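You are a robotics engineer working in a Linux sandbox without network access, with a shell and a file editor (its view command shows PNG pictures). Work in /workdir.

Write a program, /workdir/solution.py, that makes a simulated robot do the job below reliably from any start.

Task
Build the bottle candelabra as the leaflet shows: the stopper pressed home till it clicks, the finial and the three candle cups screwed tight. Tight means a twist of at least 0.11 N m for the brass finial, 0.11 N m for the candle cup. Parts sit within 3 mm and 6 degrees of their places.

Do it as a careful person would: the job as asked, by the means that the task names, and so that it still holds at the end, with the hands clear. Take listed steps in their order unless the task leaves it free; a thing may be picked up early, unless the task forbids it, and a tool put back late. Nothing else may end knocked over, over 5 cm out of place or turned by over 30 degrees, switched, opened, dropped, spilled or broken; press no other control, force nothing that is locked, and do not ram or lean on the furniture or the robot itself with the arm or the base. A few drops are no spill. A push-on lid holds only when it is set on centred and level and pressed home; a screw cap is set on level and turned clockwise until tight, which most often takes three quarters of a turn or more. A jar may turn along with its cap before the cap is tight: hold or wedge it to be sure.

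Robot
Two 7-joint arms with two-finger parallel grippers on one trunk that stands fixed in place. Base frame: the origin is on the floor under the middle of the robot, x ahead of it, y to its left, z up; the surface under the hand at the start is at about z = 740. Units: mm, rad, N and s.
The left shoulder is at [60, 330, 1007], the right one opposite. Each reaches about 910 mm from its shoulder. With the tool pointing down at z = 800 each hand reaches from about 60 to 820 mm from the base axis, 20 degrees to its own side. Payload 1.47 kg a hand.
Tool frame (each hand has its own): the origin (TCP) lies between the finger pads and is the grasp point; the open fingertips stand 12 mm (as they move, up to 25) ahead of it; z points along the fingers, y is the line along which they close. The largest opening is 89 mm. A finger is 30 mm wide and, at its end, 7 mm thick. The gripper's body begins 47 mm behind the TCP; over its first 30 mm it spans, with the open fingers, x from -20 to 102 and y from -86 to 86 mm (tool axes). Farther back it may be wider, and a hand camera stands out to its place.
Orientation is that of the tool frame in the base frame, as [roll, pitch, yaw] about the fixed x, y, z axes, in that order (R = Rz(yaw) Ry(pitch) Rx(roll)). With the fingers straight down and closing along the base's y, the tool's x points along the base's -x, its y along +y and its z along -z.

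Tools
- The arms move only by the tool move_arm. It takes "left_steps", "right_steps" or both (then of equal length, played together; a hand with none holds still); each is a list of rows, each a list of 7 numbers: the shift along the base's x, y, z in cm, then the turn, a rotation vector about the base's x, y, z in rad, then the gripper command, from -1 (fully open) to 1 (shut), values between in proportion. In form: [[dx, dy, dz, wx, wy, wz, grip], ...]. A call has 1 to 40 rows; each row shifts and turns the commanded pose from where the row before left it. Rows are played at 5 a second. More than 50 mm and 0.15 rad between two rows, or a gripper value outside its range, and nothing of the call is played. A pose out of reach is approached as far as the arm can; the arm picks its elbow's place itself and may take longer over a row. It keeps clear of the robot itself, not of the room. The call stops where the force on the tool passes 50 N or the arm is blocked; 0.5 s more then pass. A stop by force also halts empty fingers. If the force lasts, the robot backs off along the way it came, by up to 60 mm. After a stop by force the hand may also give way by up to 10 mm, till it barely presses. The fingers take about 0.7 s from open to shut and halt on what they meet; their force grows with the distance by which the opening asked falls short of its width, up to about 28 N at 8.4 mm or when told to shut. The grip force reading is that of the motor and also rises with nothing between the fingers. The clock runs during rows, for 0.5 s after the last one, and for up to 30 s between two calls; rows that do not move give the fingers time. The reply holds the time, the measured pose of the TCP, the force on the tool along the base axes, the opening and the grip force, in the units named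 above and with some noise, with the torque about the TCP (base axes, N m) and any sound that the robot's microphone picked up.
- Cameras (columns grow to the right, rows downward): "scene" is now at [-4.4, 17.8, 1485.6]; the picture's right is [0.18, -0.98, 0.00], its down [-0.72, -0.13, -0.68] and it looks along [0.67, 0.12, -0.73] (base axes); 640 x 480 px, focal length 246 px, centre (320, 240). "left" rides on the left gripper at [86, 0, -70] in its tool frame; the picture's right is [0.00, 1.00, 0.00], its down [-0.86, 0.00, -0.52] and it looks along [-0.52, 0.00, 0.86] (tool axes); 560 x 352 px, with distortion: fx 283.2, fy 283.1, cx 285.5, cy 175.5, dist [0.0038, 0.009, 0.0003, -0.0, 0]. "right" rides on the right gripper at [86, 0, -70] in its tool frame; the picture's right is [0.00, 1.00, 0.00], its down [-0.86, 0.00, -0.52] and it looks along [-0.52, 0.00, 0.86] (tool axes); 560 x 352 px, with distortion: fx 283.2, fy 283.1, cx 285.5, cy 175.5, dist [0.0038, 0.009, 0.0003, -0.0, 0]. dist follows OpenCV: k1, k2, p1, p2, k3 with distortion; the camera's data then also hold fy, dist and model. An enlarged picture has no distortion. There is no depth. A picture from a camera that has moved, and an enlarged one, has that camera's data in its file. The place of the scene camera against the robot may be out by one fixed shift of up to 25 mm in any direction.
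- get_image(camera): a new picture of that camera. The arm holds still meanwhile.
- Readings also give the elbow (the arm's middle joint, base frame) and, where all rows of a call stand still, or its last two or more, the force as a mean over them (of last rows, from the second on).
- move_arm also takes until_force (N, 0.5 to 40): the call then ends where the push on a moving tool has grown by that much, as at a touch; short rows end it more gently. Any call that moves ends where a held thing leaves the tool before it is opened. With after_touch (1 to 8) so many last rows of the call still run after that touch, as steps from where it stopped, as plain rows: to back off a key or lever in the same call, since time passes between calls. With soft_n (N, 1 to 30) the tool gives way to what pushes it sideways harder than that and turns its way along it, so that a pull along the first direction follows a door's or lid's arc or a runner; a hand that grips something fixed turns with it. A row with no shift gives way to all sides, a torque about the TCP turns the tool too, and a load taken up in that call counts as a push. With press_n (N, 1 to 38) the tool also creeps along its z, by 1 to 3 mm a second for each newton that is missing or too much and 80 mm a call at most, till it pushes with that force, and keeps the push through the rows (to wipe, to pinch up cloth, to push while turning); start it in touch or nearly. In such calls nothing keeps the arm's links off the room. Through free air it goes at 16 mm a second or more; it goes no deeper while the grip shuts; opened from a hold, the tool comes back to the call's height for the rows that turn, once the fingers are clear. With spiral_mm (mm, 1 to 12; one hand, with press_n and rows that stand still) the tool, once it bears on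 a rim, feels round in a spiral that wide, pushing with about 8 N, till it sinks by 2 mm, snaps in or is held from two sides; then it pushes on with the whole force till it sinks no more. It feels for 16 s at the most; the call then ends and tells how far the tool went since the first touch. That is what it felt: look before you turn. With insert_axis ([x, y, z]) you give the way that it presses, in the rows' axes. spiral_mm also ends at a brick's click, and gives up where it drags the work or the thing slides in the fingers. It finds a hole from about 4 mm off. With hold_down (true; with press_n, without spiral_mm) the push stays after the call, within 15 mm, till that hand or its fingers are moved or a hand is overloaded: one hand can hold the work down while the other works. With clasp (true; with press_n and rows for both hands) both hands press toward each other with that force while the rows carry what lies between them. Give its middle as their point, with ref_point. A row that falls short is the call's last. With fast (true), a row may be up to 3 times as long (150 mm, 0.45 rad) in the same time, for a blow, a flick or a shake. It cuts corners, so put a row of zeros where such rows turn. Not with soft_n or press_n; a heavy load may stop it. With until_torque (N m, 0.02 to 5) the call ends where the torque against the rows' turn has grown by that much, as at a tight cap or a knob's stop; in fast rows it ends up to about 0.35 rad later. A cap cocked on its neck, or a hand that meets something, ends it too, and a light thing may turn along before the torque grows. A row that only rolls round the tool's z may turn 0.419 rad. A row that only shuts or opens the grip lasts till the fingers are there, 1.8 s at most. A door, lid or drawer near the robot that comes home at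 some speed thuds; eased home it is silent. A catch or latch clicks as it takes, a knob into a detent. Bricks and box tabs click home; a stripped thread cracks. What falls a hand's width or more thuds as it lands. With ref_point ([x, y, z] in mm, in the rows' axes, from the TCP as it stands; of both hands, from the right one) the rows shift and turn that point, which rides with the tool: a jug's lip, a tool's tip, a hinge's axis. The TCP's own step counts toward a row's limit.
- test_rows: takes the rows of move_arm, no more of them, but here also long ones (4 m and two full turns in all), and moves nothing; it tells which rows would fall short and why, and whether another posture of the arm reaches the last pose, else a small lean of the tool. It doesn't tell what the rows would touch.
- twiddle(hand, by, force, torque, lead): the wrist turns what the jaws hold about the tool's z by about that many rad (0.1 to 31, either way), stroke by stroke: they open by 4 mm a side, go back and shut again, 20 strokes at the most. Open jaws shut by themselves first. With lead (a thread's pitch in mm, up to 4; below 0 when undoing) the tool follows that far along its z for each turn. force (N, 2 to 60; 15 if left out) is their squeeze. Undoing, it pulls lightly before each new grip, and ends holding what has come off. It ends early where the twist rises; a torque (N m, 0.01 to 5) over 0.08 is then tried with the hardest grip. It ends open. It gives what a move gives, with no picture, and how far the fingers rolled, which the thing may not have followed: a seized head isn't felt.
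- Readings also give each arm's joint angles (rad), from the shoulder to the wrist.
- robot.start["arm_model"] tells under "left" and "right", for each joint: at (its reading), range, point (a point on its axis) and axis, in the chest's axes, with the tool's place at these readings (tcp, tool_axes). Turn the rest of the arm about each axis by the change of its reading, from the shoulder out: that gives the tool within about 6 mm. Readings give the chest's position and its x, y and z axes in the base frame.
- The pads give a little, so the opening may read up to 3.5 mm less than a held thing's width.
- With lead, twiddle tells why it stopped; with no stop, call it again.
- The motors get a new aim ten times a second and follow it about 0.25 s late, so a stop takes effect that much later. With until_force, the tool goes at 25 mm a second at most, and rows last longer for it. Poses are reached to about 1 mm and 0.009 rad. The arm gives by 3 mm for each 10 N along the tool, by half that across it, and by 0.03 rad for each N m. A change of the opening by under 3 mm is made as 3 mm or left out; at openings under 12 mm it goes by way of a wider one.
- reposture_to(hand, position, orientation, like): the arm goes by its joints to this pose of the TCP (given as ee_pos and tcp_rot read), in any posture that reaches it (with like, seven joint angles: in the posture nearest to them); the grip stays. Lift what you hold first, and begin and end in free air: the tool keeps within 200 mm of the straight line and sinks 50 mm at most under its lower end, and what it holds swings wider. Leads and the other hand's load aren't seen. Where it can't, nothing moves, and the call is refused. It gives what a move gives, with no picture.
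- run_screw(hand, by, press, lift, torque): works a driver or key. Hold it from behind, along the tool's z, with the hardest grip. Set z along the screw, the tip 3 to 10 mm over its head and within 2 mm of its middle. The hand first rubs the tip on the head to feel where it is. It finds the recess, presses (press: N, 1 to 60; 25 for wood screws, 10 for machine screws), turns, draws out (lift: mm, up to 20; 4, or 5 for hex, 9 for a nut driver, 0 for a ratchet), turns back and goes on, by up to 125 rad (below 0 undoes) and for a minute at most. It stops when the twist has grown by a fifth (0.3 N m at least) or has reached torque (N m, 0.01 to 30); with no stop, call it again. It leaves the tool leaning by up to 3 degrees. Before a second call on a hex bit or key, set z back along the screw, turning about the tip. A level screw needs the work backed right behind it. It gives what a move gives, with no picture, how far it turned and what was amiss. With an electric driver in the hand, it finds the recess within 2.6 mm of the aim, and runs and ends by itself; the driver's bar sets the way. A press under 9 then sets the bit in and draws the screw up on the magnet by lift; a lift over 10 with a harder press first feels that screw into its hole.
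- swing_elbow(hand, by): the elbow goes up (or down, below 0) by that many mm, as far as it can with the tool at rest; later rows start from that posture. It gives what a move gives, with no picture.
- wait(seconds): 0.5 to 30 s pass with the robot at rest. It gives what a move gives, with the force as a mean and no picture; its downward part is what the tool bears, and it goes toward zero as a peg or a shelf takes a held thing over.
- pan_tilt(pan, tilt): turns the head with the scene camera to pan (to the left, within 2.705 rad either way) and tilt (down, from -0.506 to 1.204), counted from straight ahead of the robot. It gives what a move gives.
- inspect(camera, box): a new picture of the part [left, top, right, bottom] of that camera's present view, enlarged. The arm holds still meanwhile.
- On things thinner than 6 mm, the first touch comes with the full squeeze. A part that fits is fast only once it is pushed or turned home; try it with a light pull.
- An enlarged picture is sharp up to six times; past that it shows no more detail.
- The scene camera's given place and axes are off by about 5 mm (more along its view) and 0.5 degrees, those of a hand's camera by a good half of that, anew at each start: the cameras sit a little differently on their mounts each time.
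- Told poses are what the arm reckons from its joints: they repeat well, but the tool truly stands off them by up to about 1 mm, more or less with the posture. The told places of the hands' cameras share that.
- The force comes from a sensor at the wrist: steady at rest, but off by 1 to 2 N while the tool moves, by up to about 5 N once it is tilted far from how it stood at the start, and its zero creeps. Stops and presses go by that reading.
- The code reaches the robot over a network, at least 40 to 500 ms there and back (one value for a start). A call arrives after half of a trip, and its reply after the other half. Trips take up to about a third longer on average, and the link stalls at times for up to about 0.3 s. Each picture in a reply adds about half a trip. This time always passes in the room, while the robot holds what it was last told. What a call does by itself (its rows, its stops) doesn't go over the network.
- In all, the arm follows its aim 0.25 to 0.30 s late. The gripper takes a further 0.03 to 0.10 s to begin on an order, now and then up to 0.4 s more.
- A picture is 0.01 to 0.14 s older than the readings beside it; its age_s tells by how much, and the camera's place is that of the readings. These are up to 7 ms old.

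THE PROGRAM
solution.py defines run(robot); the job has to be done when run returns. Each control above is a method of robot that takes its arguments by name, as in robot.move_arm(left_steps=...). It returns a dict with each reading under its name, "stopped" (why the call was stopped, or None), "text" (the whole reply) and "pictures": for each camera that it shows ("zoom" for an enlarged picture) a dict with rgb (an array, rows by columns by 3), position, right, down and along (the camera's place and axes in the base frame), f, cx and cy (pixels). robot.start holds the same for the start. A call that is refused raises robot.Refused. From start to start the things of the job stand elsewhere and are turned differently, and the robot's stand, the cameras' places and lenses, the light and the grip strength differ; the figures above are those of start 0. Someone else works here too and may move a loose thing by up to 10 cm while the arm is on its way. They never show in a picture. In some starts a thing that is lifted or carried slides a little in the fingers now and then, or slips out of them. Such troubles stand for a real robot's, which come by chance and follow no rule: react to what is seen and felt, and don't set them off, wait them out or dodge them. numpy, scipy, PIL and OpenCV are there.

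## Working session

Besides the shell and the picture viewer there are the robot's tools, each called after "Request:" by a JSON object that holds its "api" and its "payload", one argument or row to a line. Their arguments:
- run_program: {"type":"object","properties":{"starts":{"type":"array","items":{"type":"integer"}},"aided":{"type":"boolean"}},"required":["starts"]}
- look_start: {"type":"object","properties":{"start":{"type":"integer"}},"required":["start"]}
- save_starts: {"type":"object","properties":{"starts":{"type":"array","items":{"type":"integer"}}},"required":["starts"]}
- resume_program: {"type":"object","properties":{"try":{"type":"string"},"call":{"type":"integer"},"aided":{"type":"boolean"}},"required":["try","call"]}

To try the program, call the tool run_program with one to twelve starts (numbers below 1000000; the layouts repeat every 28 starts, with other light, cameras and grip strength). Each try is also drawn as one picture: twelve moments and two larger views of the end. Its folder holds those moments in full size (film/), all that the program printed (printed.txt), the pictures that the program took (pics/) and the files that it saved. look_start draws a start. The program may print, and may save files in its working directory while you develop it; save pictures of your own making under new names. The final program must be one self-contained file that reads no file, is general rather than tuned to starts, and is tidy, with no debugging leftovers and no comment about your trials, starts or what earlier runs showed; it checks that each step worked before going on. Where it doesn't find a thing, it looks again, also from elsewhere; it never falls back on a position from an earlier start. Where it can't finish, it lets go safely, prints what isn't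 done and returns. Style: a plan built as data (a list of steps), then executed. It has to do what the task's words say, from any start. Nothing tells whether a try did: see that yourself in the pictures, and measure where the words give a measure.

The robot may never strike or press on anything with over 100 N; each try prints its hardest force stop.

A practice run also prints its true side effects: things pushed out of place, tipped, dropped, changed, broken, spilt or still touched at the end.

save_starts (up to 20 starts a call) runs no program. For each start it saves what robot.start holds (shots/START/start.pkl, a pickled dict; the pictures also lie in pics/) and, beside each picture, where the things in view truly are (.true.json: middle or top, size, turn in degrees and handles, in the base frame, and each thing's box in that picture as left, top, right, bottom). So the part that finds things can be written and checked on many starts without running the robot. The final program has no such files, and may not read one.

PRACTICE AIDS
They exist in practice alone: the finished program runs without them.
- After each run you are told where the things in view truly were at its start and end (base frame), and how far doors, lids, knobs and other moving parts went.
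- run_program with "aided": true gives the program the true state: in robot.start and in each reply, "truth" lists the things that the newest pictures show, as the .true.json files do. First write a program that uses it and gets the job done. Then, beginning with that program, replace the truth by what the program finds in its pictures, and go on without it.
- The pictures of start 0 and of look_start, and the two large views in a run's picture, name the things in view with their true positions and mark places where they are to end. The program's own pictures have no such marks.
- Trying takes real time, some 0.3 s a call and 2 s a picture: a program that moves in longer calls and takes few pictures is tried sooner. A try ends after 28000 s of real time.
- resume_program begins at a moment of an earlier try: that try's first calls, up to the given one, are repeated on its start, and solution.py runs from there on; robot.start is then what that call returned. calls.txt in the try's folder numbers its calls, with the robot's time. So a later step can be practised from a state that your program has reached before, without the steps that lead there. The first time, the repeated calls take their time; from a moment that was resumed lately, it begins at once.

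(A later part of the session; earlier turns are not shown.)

```bash
cd /workdir && sed -n '/== 7/,$p' runs/024_start9/log.txt | cut -c1-230 | awk 'NR>16' | head -50
```

```text
#127 [307] screw_tight l38 p=[685.2 69.5 964.9] e=[0.3 0.2 0.0] az=23.7 t=0.1 F=[0.8 0.6 0.7] T=[-0.08 0.09 -0.08] w=21.6 row 13 (left hand): the torque grew by the amount asked; the commanded pose is  
#128 [311] screw_tight l15 p=[684.8 69.5 965.2] e=[-0.1 0.2 -0.2] az=117.5 t=-0.1 F=[0.4 1.1 0.2] T=[-0.09 0.03 0.02] w=22.0  
#129 [312] tighten l1 p=[685.0 69.6 965.2] e=[0.1 0.3 -0.2] az=113.7 t=-0.1 F=[0.4 0.7 0.7] T=[-0.06 0.03 0.08] w=21.6  
#130 [313] tighten l1 p=[685.0 69.4 965.2] e=[0.1 0.1 -0.2] az=109.3 t=-0.1 F=[0.2 0.3 0.4] T=[-0.03 0.01 -0.01] w=21.1  
#131 [314] tighten l1 p=[685.0 69.5 965.2] e=[0.1 0.2 -0.2] az=105.7 t=-0.1 F=[0.8 0.3 0.0] T=[-0.05 0.05 0.13] w=20.9  
#132 [314] tighten l1 p=[685.0 69.6 965.2] e=[0.1 0.3 -0.2] az=101.8 t=-0.1 F=[0.3 0.4 0.4] T=[-0.05 0.07 0.16] w=20.9  
#133 [315] tighten l1 p=[685.0 69.6 965.2] e=[0.1 0.3 -0.2] az=97.7 t=-0.1 F=[0.3 0.6 0.4] T=[-0.07 0.03 0.19] w=20.9  
#134 [316] tighten l1 p=[685.0 69.6 965.2] e=[0.1 0.3 -0.2] az=93.8 t=-0.1 F=[0.4 0.2 0.5] T=[-0.02 0.04 0.23] w=21.1  
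#135 [317] tighten l1 p=[685.0 69.5 965.2] e=[0.1 0.2 -0.2] az=93.3 t=-0.1 F=[0.1 0.4 0.7] T=[-0.04 0.01 0.00] w=33.2  
#136 [322] screw_tight l20 p=[684.5 69.3 965.6] e=[-0.4 -0.0 0.2] az=-59.7 t=0.0 F=[0.2 0.4 0.3] T=[-0.06 0.01 0.01] w=33.2  
== 8 square the bracket for the pans (call 136, t 322)
#137 [325] travel l10 p=[620.0 97.3 1085.7] e=[-0.4 0.5 -0.1] az=-22.6 t=42.0 F=[0.5 0.6 1.1] T=[0.00 0.15 -0.10] w=88.9  
   L24 look_over BRACKET m=0.85 p=[684.9 69.5 920.2] d=[-0.1 -0.3 -0.6] lean=0.1 yaw=-0.2 tool=[-58.2 0.8 170.2] | true [685 69] z[920 958] yaw -90.0 tilt 0
== 9 set pan 1 on its stud (call 138, t 325)
#139 [331] travel l12 p=[420.0 440.2 1039.9] e=[0.0 0.2 -0.1] az=-0.1 t=42.2 F=[0.5 0.4 0.8] T=[-0.03 0.13 -0.07] w=88.9  
#140 [338] travel r25 p=[575.8 -69.1 839.6] e=[4.0 -1.8 9.1] az=42.0 t=43.3 F=[0.1 0.1 13.6] T=[-0.49 -0.63 -0.23] w=73.3  heard: thud, thud 
   L25 pick_up PAN m=0.89 p=[574.8 -64.7 749.2] d=[-0.1 -0.2 -1.6] lean=0.3 yaw=0.0 tool=[-60.3 -6.1 67.3] | true [575 -65] z[749 760] yaw 0.0 tilt 0
#142 [339] settle r1 p=[576.3 -69.3 839.1] e=[4.6 -1.8 10.2] az=42.0 t=43.5 F=[0.6 -0.2 15.4] T=[-0.55 -0.67 -0.24] w=73.7  
#143 [341] settle r1 p=[568.6 -66.2 820.7] e=[-3.1 1.3 -8.2] az=42.3 t=40.8 F=[-0.4 1.7 4.7] T=[-0.19 -0.22 -0.13] w=73.9  
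#144 [342] settle r1 p=[569.6 -67.5 826.7] e=[-2.1 0.0 -2.2] az=42.4 t=42.0 F=[-2.7 1.1 1.5] T=[-0.12 -0.21 -0.21] w=73.3  
#145 [342] settle r1 p=[572.3 -67.6 829.3] e=[0.6 -0.1 0.4] az=42.3 t=42.0 F=[-2.8 0.7 1.5] T=[-0.11 -0.23 -0.19] w=72.8  
#146 [344] descend r11 p=[572.3 -67.6 827.8] e=[0.6 -0.1 48.9] az=42.3 t=42.1 F=[-3.4 0.8 0.8] T=[-0.08 -0.23 -0.20] w=72.8 row 3 (right hand): the force on the tool changed by as much as was asked; the  
#147 [345] descend r20 p=[573.3 -68.0 827.2] e=[1.6 -0.5 48.3] az=42.3 t=42.5 F=[-2.9 1.6 1.6] T=[-0.11 -0.24 -0.20] w=72.8 row 4 (right hand): the force on the tool changed by as much as was asked; the  
   MISHAP something is in the way to the pan
#148 [346] park r1 p=[572.3 -67.0 829.2] e=[-1.0 1.0 2.0] az=42.3 t=42.2 F=[-4.0 1.8 5.6] T=[-0.23 -0.29 -0.19] w=87.1  
#149 [348] park r7 p=[479.4 -151.0 861.0] e=[-1.4 1.1 -1.2] az=42.2 t=42.2 F=[-1.1 1.2 -0.9] T=[-0.07 -0.19 -0.16] w=88.9  
#150 [351] travel r8 p=[419.0 -340.0 1038.8] e=[-1.0 0.0 -1.2] az=0.2 t=41.6 F=[-2.0 0.4 -1.5] T=[-0.04 -0.37 -0.05] w=88.9  
#151 [353] travel l7 p=[485.1 229.8 1029.4] e=[0.1 -0.2 -0.6] az=-0.1 t=42.1 F=[0.6 0.3 1.5] T=[-0.02 0.21 -0.05] w=88.9  
#152 [355] travel r7 p=[484.3 -129.4 1028.2] e=[-0.7 0.6 -1.8] az=0.1 t=41.5 F=[-2.0 0.4 -1.4] T=[-0.05 -0.37 -0.03] w=88.9  
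   SURVEY (S8) cpu 26
      PAN m=0.87 p=[574.5 -65.1 748.5] lean=0 yaw=0 | true [575 -65] z[749 760] yaw 0.0 tilt 0
      PAN m=0.68 p=[574.6 -221.2 748.4] lean=0 yaw=0 | true [575 -221] z[749 760] yaw 0.0 tilt 0
      PAN m=0.59 p=[844.9 590.1 748.6] lean=0 yaw=-0 | true [575 -65] z[749 760] yaw 0.0 tilt 0
      CUP m=1.00 p=[646.2 -214.8 748.5] lean=0 yaw=-0 | true [647 -215] z[749 782] yaw 0.0 tilt 0
      CUP m=0.99 p=[646.0 -145.0 748.6] lean=0 yaw=-0 | true [647 -145] z[749 782] yaw 0.0 tilt 0
      CUP m=0.89 p=[646.0 -75.3 748.7] lean=0 yaw=-0 | true [647 -75] z[749 782] yaw 0.0 tilt 0
      CANDLE m=0.95 p=[725.1 -79.5 748.4] lean=1 yaw=0 | true [725 -80] z[749 819] yaw 0.0 tilt 0
      CANDLE m=0.95 p=[723.1 -209.9 748.2] lean=1 yaw=0 | true [725 -210] z[749 819] yaw 0.0 tilt 0
      CANDLE m=0.92 p=[723.2 -145.8 748.2] lean=1 yaw=0 | true [725 -145] z[749 819] yaw 0.0 tilt 0
#157 [384] travel l7 p=[420.0 440.0 1040.4] e=[0.0 0.0 0.4] az=-0.1 t=42.2 F=[1.0 0.6 1.3] T=[-0.04 0.21 -0.07] w=88.9  
#158 [387] travel r10 p=[573.1 -69.4 832.2] e=[0.8 -0.8 4.0] az=57.0 t=42.0 F=[-0.5 -0.7 7.8] T=[-0.24 -0.46 -0.18] w=71.9  
   L26 pick_up PAN m=1.00 p=[574.9 -65.0 748.7] d=[0.4 0.1 0.2] lean=0.0 yaw=0.0 tool=[-52.4 -1.7 65.2] | true [575 -65] z[749 760] yaw 0.0 tilt 0
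#160 [389] settle r1 p=[573.7 -69.2 832.2] e=[1.0 -0.7 3.8] az=57.1 t=41.9 F=[-1.0 -0.4 7.4] T=[-0.25 -0.44 -0.21] w=71.9  
#161 [390] settle r1 p=[574.0 -69.3 831.7] e=[1.3 -0.8 3.3] az=57.5 t=42.3 F=[0.6 -1.0 12.6] T=[-0.35 -0.62 -0.20] w=72.8  
#162 [390] settle r1 p=[574.2 -68.8 831.4] e=[1.5 -0.3 3.0] az=56.9 t=42.1 F=[2.0 -1.4 15.8] T=[-0.42 -0.73 -0.16] w=73.3  
#163 [391] settle r1 p=[573.8 -68.8 831.5] e=[1.1 -0.3 3.1] az=57.4 t=42.3 F=[3.0 -1.5 20.7] T=[-0.56 -0.89 -0.20] w=73.7  
#164 [392] descend r11 p=[575.2 -67.9 830.2] e=[2.5 0.6 51.8] az=57.5 t=42.7 F=[-0.7 1.2 -0.4] T=[-0.07 -0.12 -0.08] w=80.3 row 3 (right hand): the force on the tool changed by as much as was asked; the  
#165 [394] descend r21 p=[576.3 -69.5 830.9] e=[3.6 -1.0 52.5] az=57.4 t=42.8 F=[-0.3 1.0 -0.2] T=[-0.04 -0.20 -0.12] w=70.8 row 3 (right hand): the force on the tool changed by as much as was asked; the  
   MISHAP something is in the way to the pan
#166 [397] travel r11 p=[418.7 -339.5 1039.9] e=[-1.3 0.5 -0.1] az=0.0 t=41.7 F=[-2.1 0.1 -1.6] T=[-0.01 -0.39 -0.02] w=70.8  
```

View /workdir/runs/024_start9/film.png

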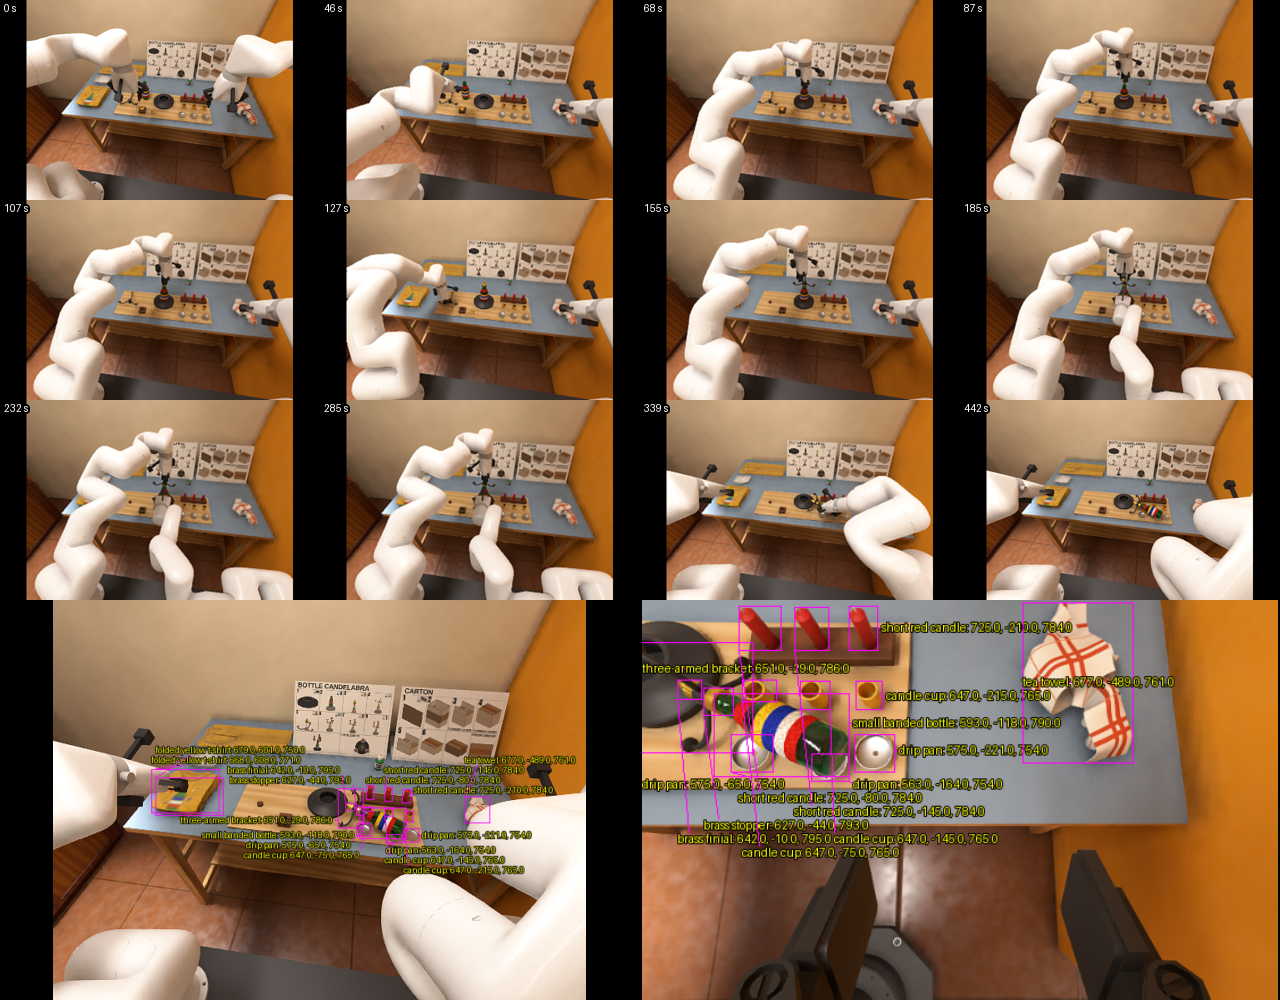

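```bash
cd /workdir && sed -n '/== 3/,$p' runs/024_start7/log.txt | cut -c1-250 | head -70; echo; sed -n '/== 2/,/== 3/p' runs/024_start1/log.txt | cut -c1-200 | head -24
```

```text
== 3 set the stopper into the bottle (call 31, t 89)
#32 [95] travel l14 p=[576.6 203.0 849.7] e=[-0.4 -1.0 0.1] az=-66.1 t=-0.3 F=[-0.1 0.2 0.1] T=[-0.03 -0.01 0.00] w=54.0  
   L6 pick_up STOPPER m=0.91 p=[574.8 205.1 750.8] d=[-2.4 1.2 0.1] lean=0.2 yaw=-0.0 tool=[-2.2 0.9 98.9] | true [575 205] z[751 807] yaw 0.0 tilt 0
#34 [98] settle l1 p=[574.7 204.1 849.8] e=[-0.1 -1.1 0.1] az=-66.1 t=-0.2 F=[0.0 -0.1 -0.1] T=[0.02 0.00 0.00] w=54.0  
#35 [99] settle l1 p=[574.9 205.2 849.9] e=[0.1 0.0 0.2] az=-65.6 t=-0.2 F=[0.1 -0.1 0.0] T=[0.03 0.01 0.00] w=54.0  
#36 [102] descend l11 p=[574.8 205.6 799.0] e=[0.0 0.4 -0.7] az=-65.5 t=0.3 F=[-0.1 0.0 0.0] T=[0.00 -0.02 0.00] w=54.0  
   L7 pick_up STOPPER m=0.93 p=[574.9 205.2 750.5] d=[0.1 0.1 -0.3] lean=0.2 yaw=-0.0 tool=[0.1 0.1 48.5] | true [575 205] z[751 807] yaw 0.0 tilt 0
#38 [105] pick_up l1 p=[574.9 205.5 799.3] e=[0.1 0.3 -0.4] az=-65.5 t=0.4 F=[0.4 0.0 0.1] T=[0.02 0.04 0.01] w=29.7  
#39 [108] travel l9 p=[668.1 99.6 969.5] e=[-0.2 0.8 -0.3] az=-59.4 t=0.9 F=[-0.1 -0.2 -0.2] T=[0.03 -0.01 0.00] w=29.7   | true [669 99] z[921 978] yaw 6.0 tilt 0
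   L8 line_up STOPPER m=0.93 p=[668.5 98.9 920.9] d=[0.1 -0.1 0.2] lean=0.4 yaw=6.0 tool=[0.0 0.1 48.6] | true [669 99] z[921 977] yaw 6.0 tilt 0
   L9 line_up BOTTLE m=0.67 FAIL p=[684.3 69.8 759.3] d=[-0.2 -0.9 0.3] lean=0.2 yaw=-0.0 tool=[30.5 1.4 210.7] | true [685 69] z[759 909] yaw -13.0 tilt 0
#42 [113] travel l2 p=[658.0 90.6 969.6] e=[-0.1 1.3 -0.2] az=-59.4 t=0.9 F=[0.0 0.1 -0.5] T=[-0.01 0.01 0.00] w=29.7   | true [658 90] z[921 977] yaw 6.0 tilt 0
   L10 line_up STOPPER m=0.94 p=[658.4 89.8 921.0] d=[0.2 -0.1 0.2] lean=0.4 yaw=6.0 tool=[0.1 0.1 48.6] | true [659 90] z[921 977] yaw 6.0 tilt 0
   L11 line_up BOTTLE m=0.71 FAIL p=[684.5 69.7 759.3] d=[0.0 -1.0 0.3] lean=0.0 yaw=0.0 tool=[28.1 -12.1 210.8] | true [685 69] z[759 909] yaw -13.0 tilt 0
#45 [117] travel l2 p=[681.5 104.4 969.3] e=[0.1 1.4 -0.5] az=-59.4 t=0.8 F=[0.0 0.5 -0.6] T=[-0.07 0.02 0.00] w=29.7   | true [682 104] z[921 977] yaw 6.0 tilt 0
   L12 line_up STOPPER m=0.93 p=[681.8 103.7 920.7] d=[0.2 -0.1 0.2] lean=0.3 yaw=6.0 tool=[0.1 0.1 48.6] | true [682 104] z[921 978] yaw 6.0 tilt 0
   L13 line_up BOTTLE m=0.72 FAIL p=[684.5 70.1 759.0] d=[-0.1 -0.6 -0.0] lean=0.1 yaw=-0.0 tool=[28.1 15.0 210.7] | true [685 69] z[759 909] yaw -13.0 tilt 0
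#48 [121] travel l2 p=[667.9 100.0 970.3] e=[-0.4 1.2 0.5] az=-59.4 t=0.9 F=[0.2 -0.1 -0.5] T=[0.01 0.05 -0.01] w=29.7   | true [669 99] z[922 978] yaw 6.0 tilt 0
   L14 line_up STOPPER m=0.94 p=[668.3 99.3 921.7] d=[0.1 -0.1 0.2] lean=0.4 yaw=6.0 tool=[0.0 0.1 48.6] | true [669 99] z[922 978] yaw 6.0 tilt 0
   L15 line_up BOTTLE m=0.70 FAIL p=[684.2 69.8 759.5] d=[-0.4 -0.9 0.5] lean=0.1 yaw=-0.0 tool=[30.9 1.5 211.3] | true [685 69] z[759 909] yaw -13.0 tilt 0
#51 [125] travel l2 p=[658.3 91.0 970.1] e=[0.2 1.7 0.3] az=-59.4 t=0.9 F=[0.2 0.2 -0.3] T=[-0.03 0.03 0.00] w=29.7   | true [659 90] z[921 978] yaw 6.0 tilt 0
   L16 line_up STOPPER m=0.93 p=[658.7 90.2 921.5] d=[0.2 -0.1 0.2] lean=0.4 yaw=6.0 tool=[0.1 0.1 48.6] | true [659 90] z[921 978] yaw 6.0 tilt 0
   L17 line_up BOTTLE m=0.72 FAIL p=[684.5 69.8 759.4] d=[0.0 -0.9 0.4] lean=0.0 yaw=-0.0 tool=[28.2 -11.7 211.2] | true [685 69] z[759 909] yaw -13.0 tilt 0
#54 [129] travel l2 p=[681.8 104.4 969.2] e=[0.4 1.4 -0.6] az=-59.4 t=0.8 F=[0.1 0.1 -0.5] T=[-0.02 0.02 0.00] w=29.7   | true [682 104] z[921 977] yaw 6.0 tilt 0
   L18 line_up STOPPER m=0.93 p=[682.1 103.7 920.6] d=[0.2 -0.1 0.2] lean=0.2 yaw=6.0 tool=[0.0 0.1 48.6] | true [682 104] z[921 977] yaw 6.0 tilt 0
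   L19 line_up BOTTLE m=0.69 FAIL p=[684.7 70.1 759.1] d=[0.1 -0.6 0.1] lean=0.1 yaw=-0.0 tool=[28.0 15.1 210.5] | true [685 69] z[759 909] yaw -13.0 tilt 0
#57 [133] travel l2 p=[668.3 100.0 970.4] e=[0.0 1.2 0.6] az=-59.4 t=0.9 F=[0.2 0.1 -0.4] T=[-0.02 0.03 0.00] w=29.7   | true [669 99] z[922 978] yaw 6.0 tilt 0
   L20 line_up STOPPER m=0.93 p=[668.6 99.3 921.8] d=[0.1 -0.1 0.2] lean=0.4 yaw=6.0 tool=[0.0 0.1 48.6] | true [669 99] z[922 978] yaw 6.0 tilt 0
   L21 line_up BOTTLE m=0.68 FAIL p=[684.1 69.8 759.6] d=[-0.4 -1.0 0.6] lean=0.2 yaw=-0.0 tool=[30.7 1.9 211.3] | true [685 69] z[759 909] yaw -13.0 tilt 0
#60 [137] travel l2 p=[658.4 90.8 970.1] e=[0.3 1.5 0.3] az=-59.5 t=0.9 F=[-0.1 0.0 -0.2] T=[0.02 -0.01 -0.01] w=29.7   | true [659 90] z[922 978] yaw 6.0 tilt 0
   L22 line_up STOPPER m=0.92 p=[658.8 90.0 921.5] d=[0.2 -0.1 0.2] lean=0.4 yaw=5.9 tool=[0.1 0.1 48.6] | true [659 90] z[922 978] yaw 6.0 tilt 0
   L23 line_up BOTTLE m=0.68 FAIL p=[684.2 69.7 759.3] d=[-0.3 -1.0 0.3] lean=0.2 yaw=-0.0 tool=[27.9 -11.4 211.3] | true [685 69] z[759 909] yaw -13.0 tilt 0
   MISHAP the stopper does not go onto its place
#63 [142] recover l1 p=[658.5 90.9 970.2] e=[0.4 1.6 0.4] az=-59.5 t=0.9 F=[0.0 0.0 0.1] T=[0.01 0.00 -0.01] w=53.2  heard: thud 
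#64 [145] travel l12 p=[420.0 441.9 1040.6] e=[0.0 1.9 0.6] az=0.0 t=42.4 F=[-0.5 0.0 0.3] T=[0.01 -0.01 0.00] w=53.2  
#65 [148] travel l8 p=[485.0 230.9 1030.3] e=[0.0 0.9 0.3] az=0.1 t=42.3 F=[-0.2 0.0 0.3] T=[0.02 0.02 0.01] w=88.8  
#66 [151] travel r7 p=[484.8 -129.4 1029.8] e=[-0.2 0.6 -0.2] az=-0.1 t=42.0 F=[-0.9 0.2 -0.2] T=[-0.01 -0.12 -0.02] w=88.8  
   SURVEY (S8) cpu 52
      STOPPER m=0.75 p=[611.6 137.8 754.5] lean=73 yaw=150 | true [589 152] z[737 794] yaw 29.0 tilt 71
      BRACKET m=0.92 p=[644.5 314.9 756.5] lean=0 yaw=-0 | true [645 315] z[756 794] yaw -90.0 tilt 0
      FINIAL m=0.78 p=[571.4 134.1 748.6] lean=0 yaw=-0 | true [570 135] z[749 781] yaw 0.0 tilt 0
      PAN m=0.83 p=[576.1 -143.4 750.7] lean=0 yaw=-0 | true [575 -143] z[749 760] yaw 0.0 tilt 0
      PAN m=0.82 p=[576.5 -65.3 748.6] lean=0 yaw=0 | true [575 -65] z[749 760] yaw 0.0 tilt 0
      PAN m=0.70 p=[576.2 -221.6 748.4] lean=0 yaw=0 | true [575 -221] z[749 760] yaw 0.0 tilt 0
      CUP m=0.99 p=[647.9 -145.3 748.6] lean=1 yaw=-0 | true [647 -145] z[749 782] yaw 0.0 tilt 0
      CUP m=0.99 p=[647.9 -75.5 748.7] lean=0 yaw=-0 | true [647 -75] z[749 782] yaw 0.0 tilt 0
      CUP m=0.97 p=[647.8 -215.3 748.5] lean=1 yaw=0 | true [647 -215] z[749 782] yaw 0.0 tilt 0
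      CANDLE m=0.97 p=[725.4 -80.5 748.2] lean=0 yaw=-0 | true [725 -80] z[749 819] yaw 0.0 tilt 0
      CANDLE m=0.95 p=[725.2 -145.6 748.3] lean=0 yaw=0 | true [725 -145] z[749 819] yaw 0.0 tilt 0
      CANDLE m=0.89 p=[724.8 -210.2 748.4] lean=0 yaw=-0 | true [725 -210] z[749 819] yaw 0.0 tilt 0
   MISHAP no stopper is to be had
#71 [187] travel l7 p=[419.9 441.0 1039.9] e=[-0.1 1.0 -0.1] az=0.1 t=42.3 F=[0.0 -0.5 0.4] T=[0.07 0.07 0.05] w=88.8  
#72 [190] travel r7 p=[419.8 -339.6 1039.3] e=[-0.2 0.4 -0.7] az=-0.1 t=42.1 F=[-0.8 0.5 -0.4] T=[-0.04 -0.13 -0.05] w=88.8  
#73 [193] travel l7 p=[485.3 231.9 1030.4] e=[0.3 1.9 0.4] az=0.1 t=42.3 F=[-0.2 -0.3 0.2] T=[0.04 0.02 0.03] w=88.8  
#74 [196] travel r7 p=[484.9 -129.5 1029.9] e=[-0.1 0.5 -0.1] az=-0.1 t=42.0 F=[-0.7 0.2 -0.4] T=[-0.02 -0.13 -0.02] w=88.8  
   SURVEY (S12) cpu 46
      STOPPER m=0.71 p=[611.4 138.4 755.1] lean=72 yaw=150 | true [589 152] z[737 794] yaw 29.0 tilt 71
      BRACKET m=0.93 p=[644.4 315.3 756.5] lean=0 yaw=-0 | true [645 315] z[756 794] yaw -90.0 tilt 0
      FINIAL m=0.78 p=[571.2 134.1 748.6] lean=0 yaw=0 | true [570 135] z[749 781] yaw 0.0 tilt 0
      PAN m=0.89 p=[576.0 -143.3 750.7] lean=0 yaw=0 | true [575 -143] z[749 760] yaw 0.0 tilt 0
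      PAN m=0.83 p=[576.4 -65.3 748.6] lean=0 yaw=0 | true [575 -65] z[749 760] yaw 0.0 tilt 0
      PAN m=0.77 p=[575.5 -221.0 748.6] lean=0 yaw=0 | true [575 -221] z[749 760] yaw 0.0 tilt 0
      CUP m=0.99 p=[647.8 -145.3 748.6] lean=1 yaw=-0 | true [647 -145] z[749 782] yaw 0.0 tilt 0
      CUP m=0.97 p=[647.8 -75.5 748.6] lean=1 yaw=0 | true [647 -75] z[749 782] yaw 0.0 tilt 0
      CUP m=0.96 p=[647.7 -215.3 748.5] lean=1 yaw=0 | true [647 -215] z[749 782] yaw 0.0 tilt 0
      CANDLE m=0.97 p=[725.4 -80.6 748.2] lean=0 yaw=-0 | true [725 -80] z[749 819] yaw 0.0 tilt 0
      CANDLE m=0.95 p=[724.8 -210.3 748.4] lean=0 yaw=0 | true [725 -210] z[749 819] yaw 0.0 tilt 0
      CANDLE m=0.92 p=[725.2 -145.6 748.4] lean=0 yaw=-0 | true [725 -145] z[749 819] yaw 0.0 tilt 0
   MISHAP no stopper is to be had
#79 [233] travel l7 p=[420.4 440.8 1039.8] e=[0.4 0.8 -0.2] az=0.1 t=42.3 F=[-0.5 -0.1 0.4] T=[0.03 0.02 0.02] w=88.8  

== 2 set the bottle into the foot (call 12, t 14)
#13 [44] travel r7 p=[419.9 -340.1 1039.3] e=[-0.1 -0.1 -0.7] az=0.0 t=42.1 F=[-0.4 0.1 0.1] T=[0.01 -0.03 0.00] w=88.9  
#14 [47] travel l11 p=[716.8 213.3 955.2] e=[-0.2 -0.0 -0.2] az=-46.8 t=0.1 F=[-0.1 0.2 0.1] T=[-0.03 -0.02 0.01] w=50.7  
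   L1 pick_up BOTTLE m=0.38 FAIL p=[709.8 212.1 748.7] d=[-6.5 -1.0 -0.2] lean=1.6 yaw=-0.0 tool=[-4.3 5.6 206.5] | true [710 210] z[749 899] yaw 0.0 tilt 0
   MISHAP the bottle is not where it was seen
#16 [51] travel l11 p=[420.0 439.9 1039.5] e=[0.0 -0.1 -0.5] az=-0.0 t=42.0 F=[-0.1 0.0 0.3] T=[0.02 -0.01 0.01] w=50.7  
#17 [54] travel l8 p=[485.3 229.7 1029.5] e=[0.3 -0.3 -0.5] az=-0.0 t=41.9 F=[0.1 0.3 0.3] T=[0.01 0.02 0.00] w=88.9  
#18 [57] travel r7 p=[485.5 -130.8 1029.8] e=[0.5 -0.8 -0.2] az=-0.2 t=42.0 F=[-0.4 -0.2 0.4] T=[0.03 0.00 0.03] w=88.9  
   SURVEY (S8) cpu 23
      BOTTLE m=0.93 p=[709.2 209.6 748.4] lean=0 yaw=0 | true [710 210] z[749 899] yaw 0.0 tilt 0
      STOPPER m=0.95 p=[580.4 209.7 751.3] lean=0 yaw=0 | true [575 205] z[751 807] yaw 0.0 tilt 0
      BRACKET m=0.96 p=[644.2 314.4 756.2] lean=0 yaw=0 | true [645 315] z[756 794] yaw -90.0 tilt 0
      FINIAL m=0.89 p=[574.5 138.4 748.8] lean=0 yaw=0 | true [570 135] z[749 781] yaw 0.0 tilt 0
      PAN m=0.99 p=[577.8 -63.5 749.0] lean=0 yaw=-0 | true [575 -65] z[749 760] yaw 0.0 tilt 0
      PAN m=0.99 p=[577.1 -141.8 749.1] lean=0 yaw=-0 | true [575 -143] z[749 760] yaw 0.0 tilt 0
      PAN m=0.84 p=[576.1 -220.5 746.5] lean=0 yaw=-0 | true [575 -221] z[749 760] yaw 0.0 tilt 0
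      CUP m=0.99 p=[648.9 -144.4 748.8] lean=1 yaw=-0 | true [647 -145] z[749 782] yaw 0.0 tilt 0
      CUP m=0.97 p=[649.7 -74.2 748.9] lean=1 yaw=0 | true [647 -75] z[749 782] yaw 0.0 tilt 0
      CUP m=0.96 p=[648.0 -214.5 748.7] lean=0 yaw=0 | true [647 -215] z[749 782] yaw 0.0 tilt 0
      CANDLE m=1.00 p=[726.0 -210.4 748.4] lean=0 yaw=0 | true [725 -210] z[749 819] yaw 0.0 tilt 0
      CANDLE m=0.98 p=[725.6 -82.0 746.7] lean=1 yaw=-0 | true [725 -80] z[749 819] yaw 0.0 tilt 0
      CANDLE m=0.92 p=[727.0 -145.5 748.4] lean=0 yaw=0 | true [725 -145] z[749 819] yaw 0.0 tilt 0
#23 [82] travel r7 p=[420.4 -340.9 1039.3] e=[0.4 -0.9 -0.7] az=0.0 t=42.1 F=[-0.5 -0.2 0.1] T=[0.03 -0.03 0.03] w=88.9  
#24 [85] travel l8 p=[709.7 210.8 953.9] e=[0.2 0.5 -1.0] az=-17.5 t=-0.3 F=[0.1 -0.3 0.3] T=[0.03 0.01 0.00] w=50.7  
```

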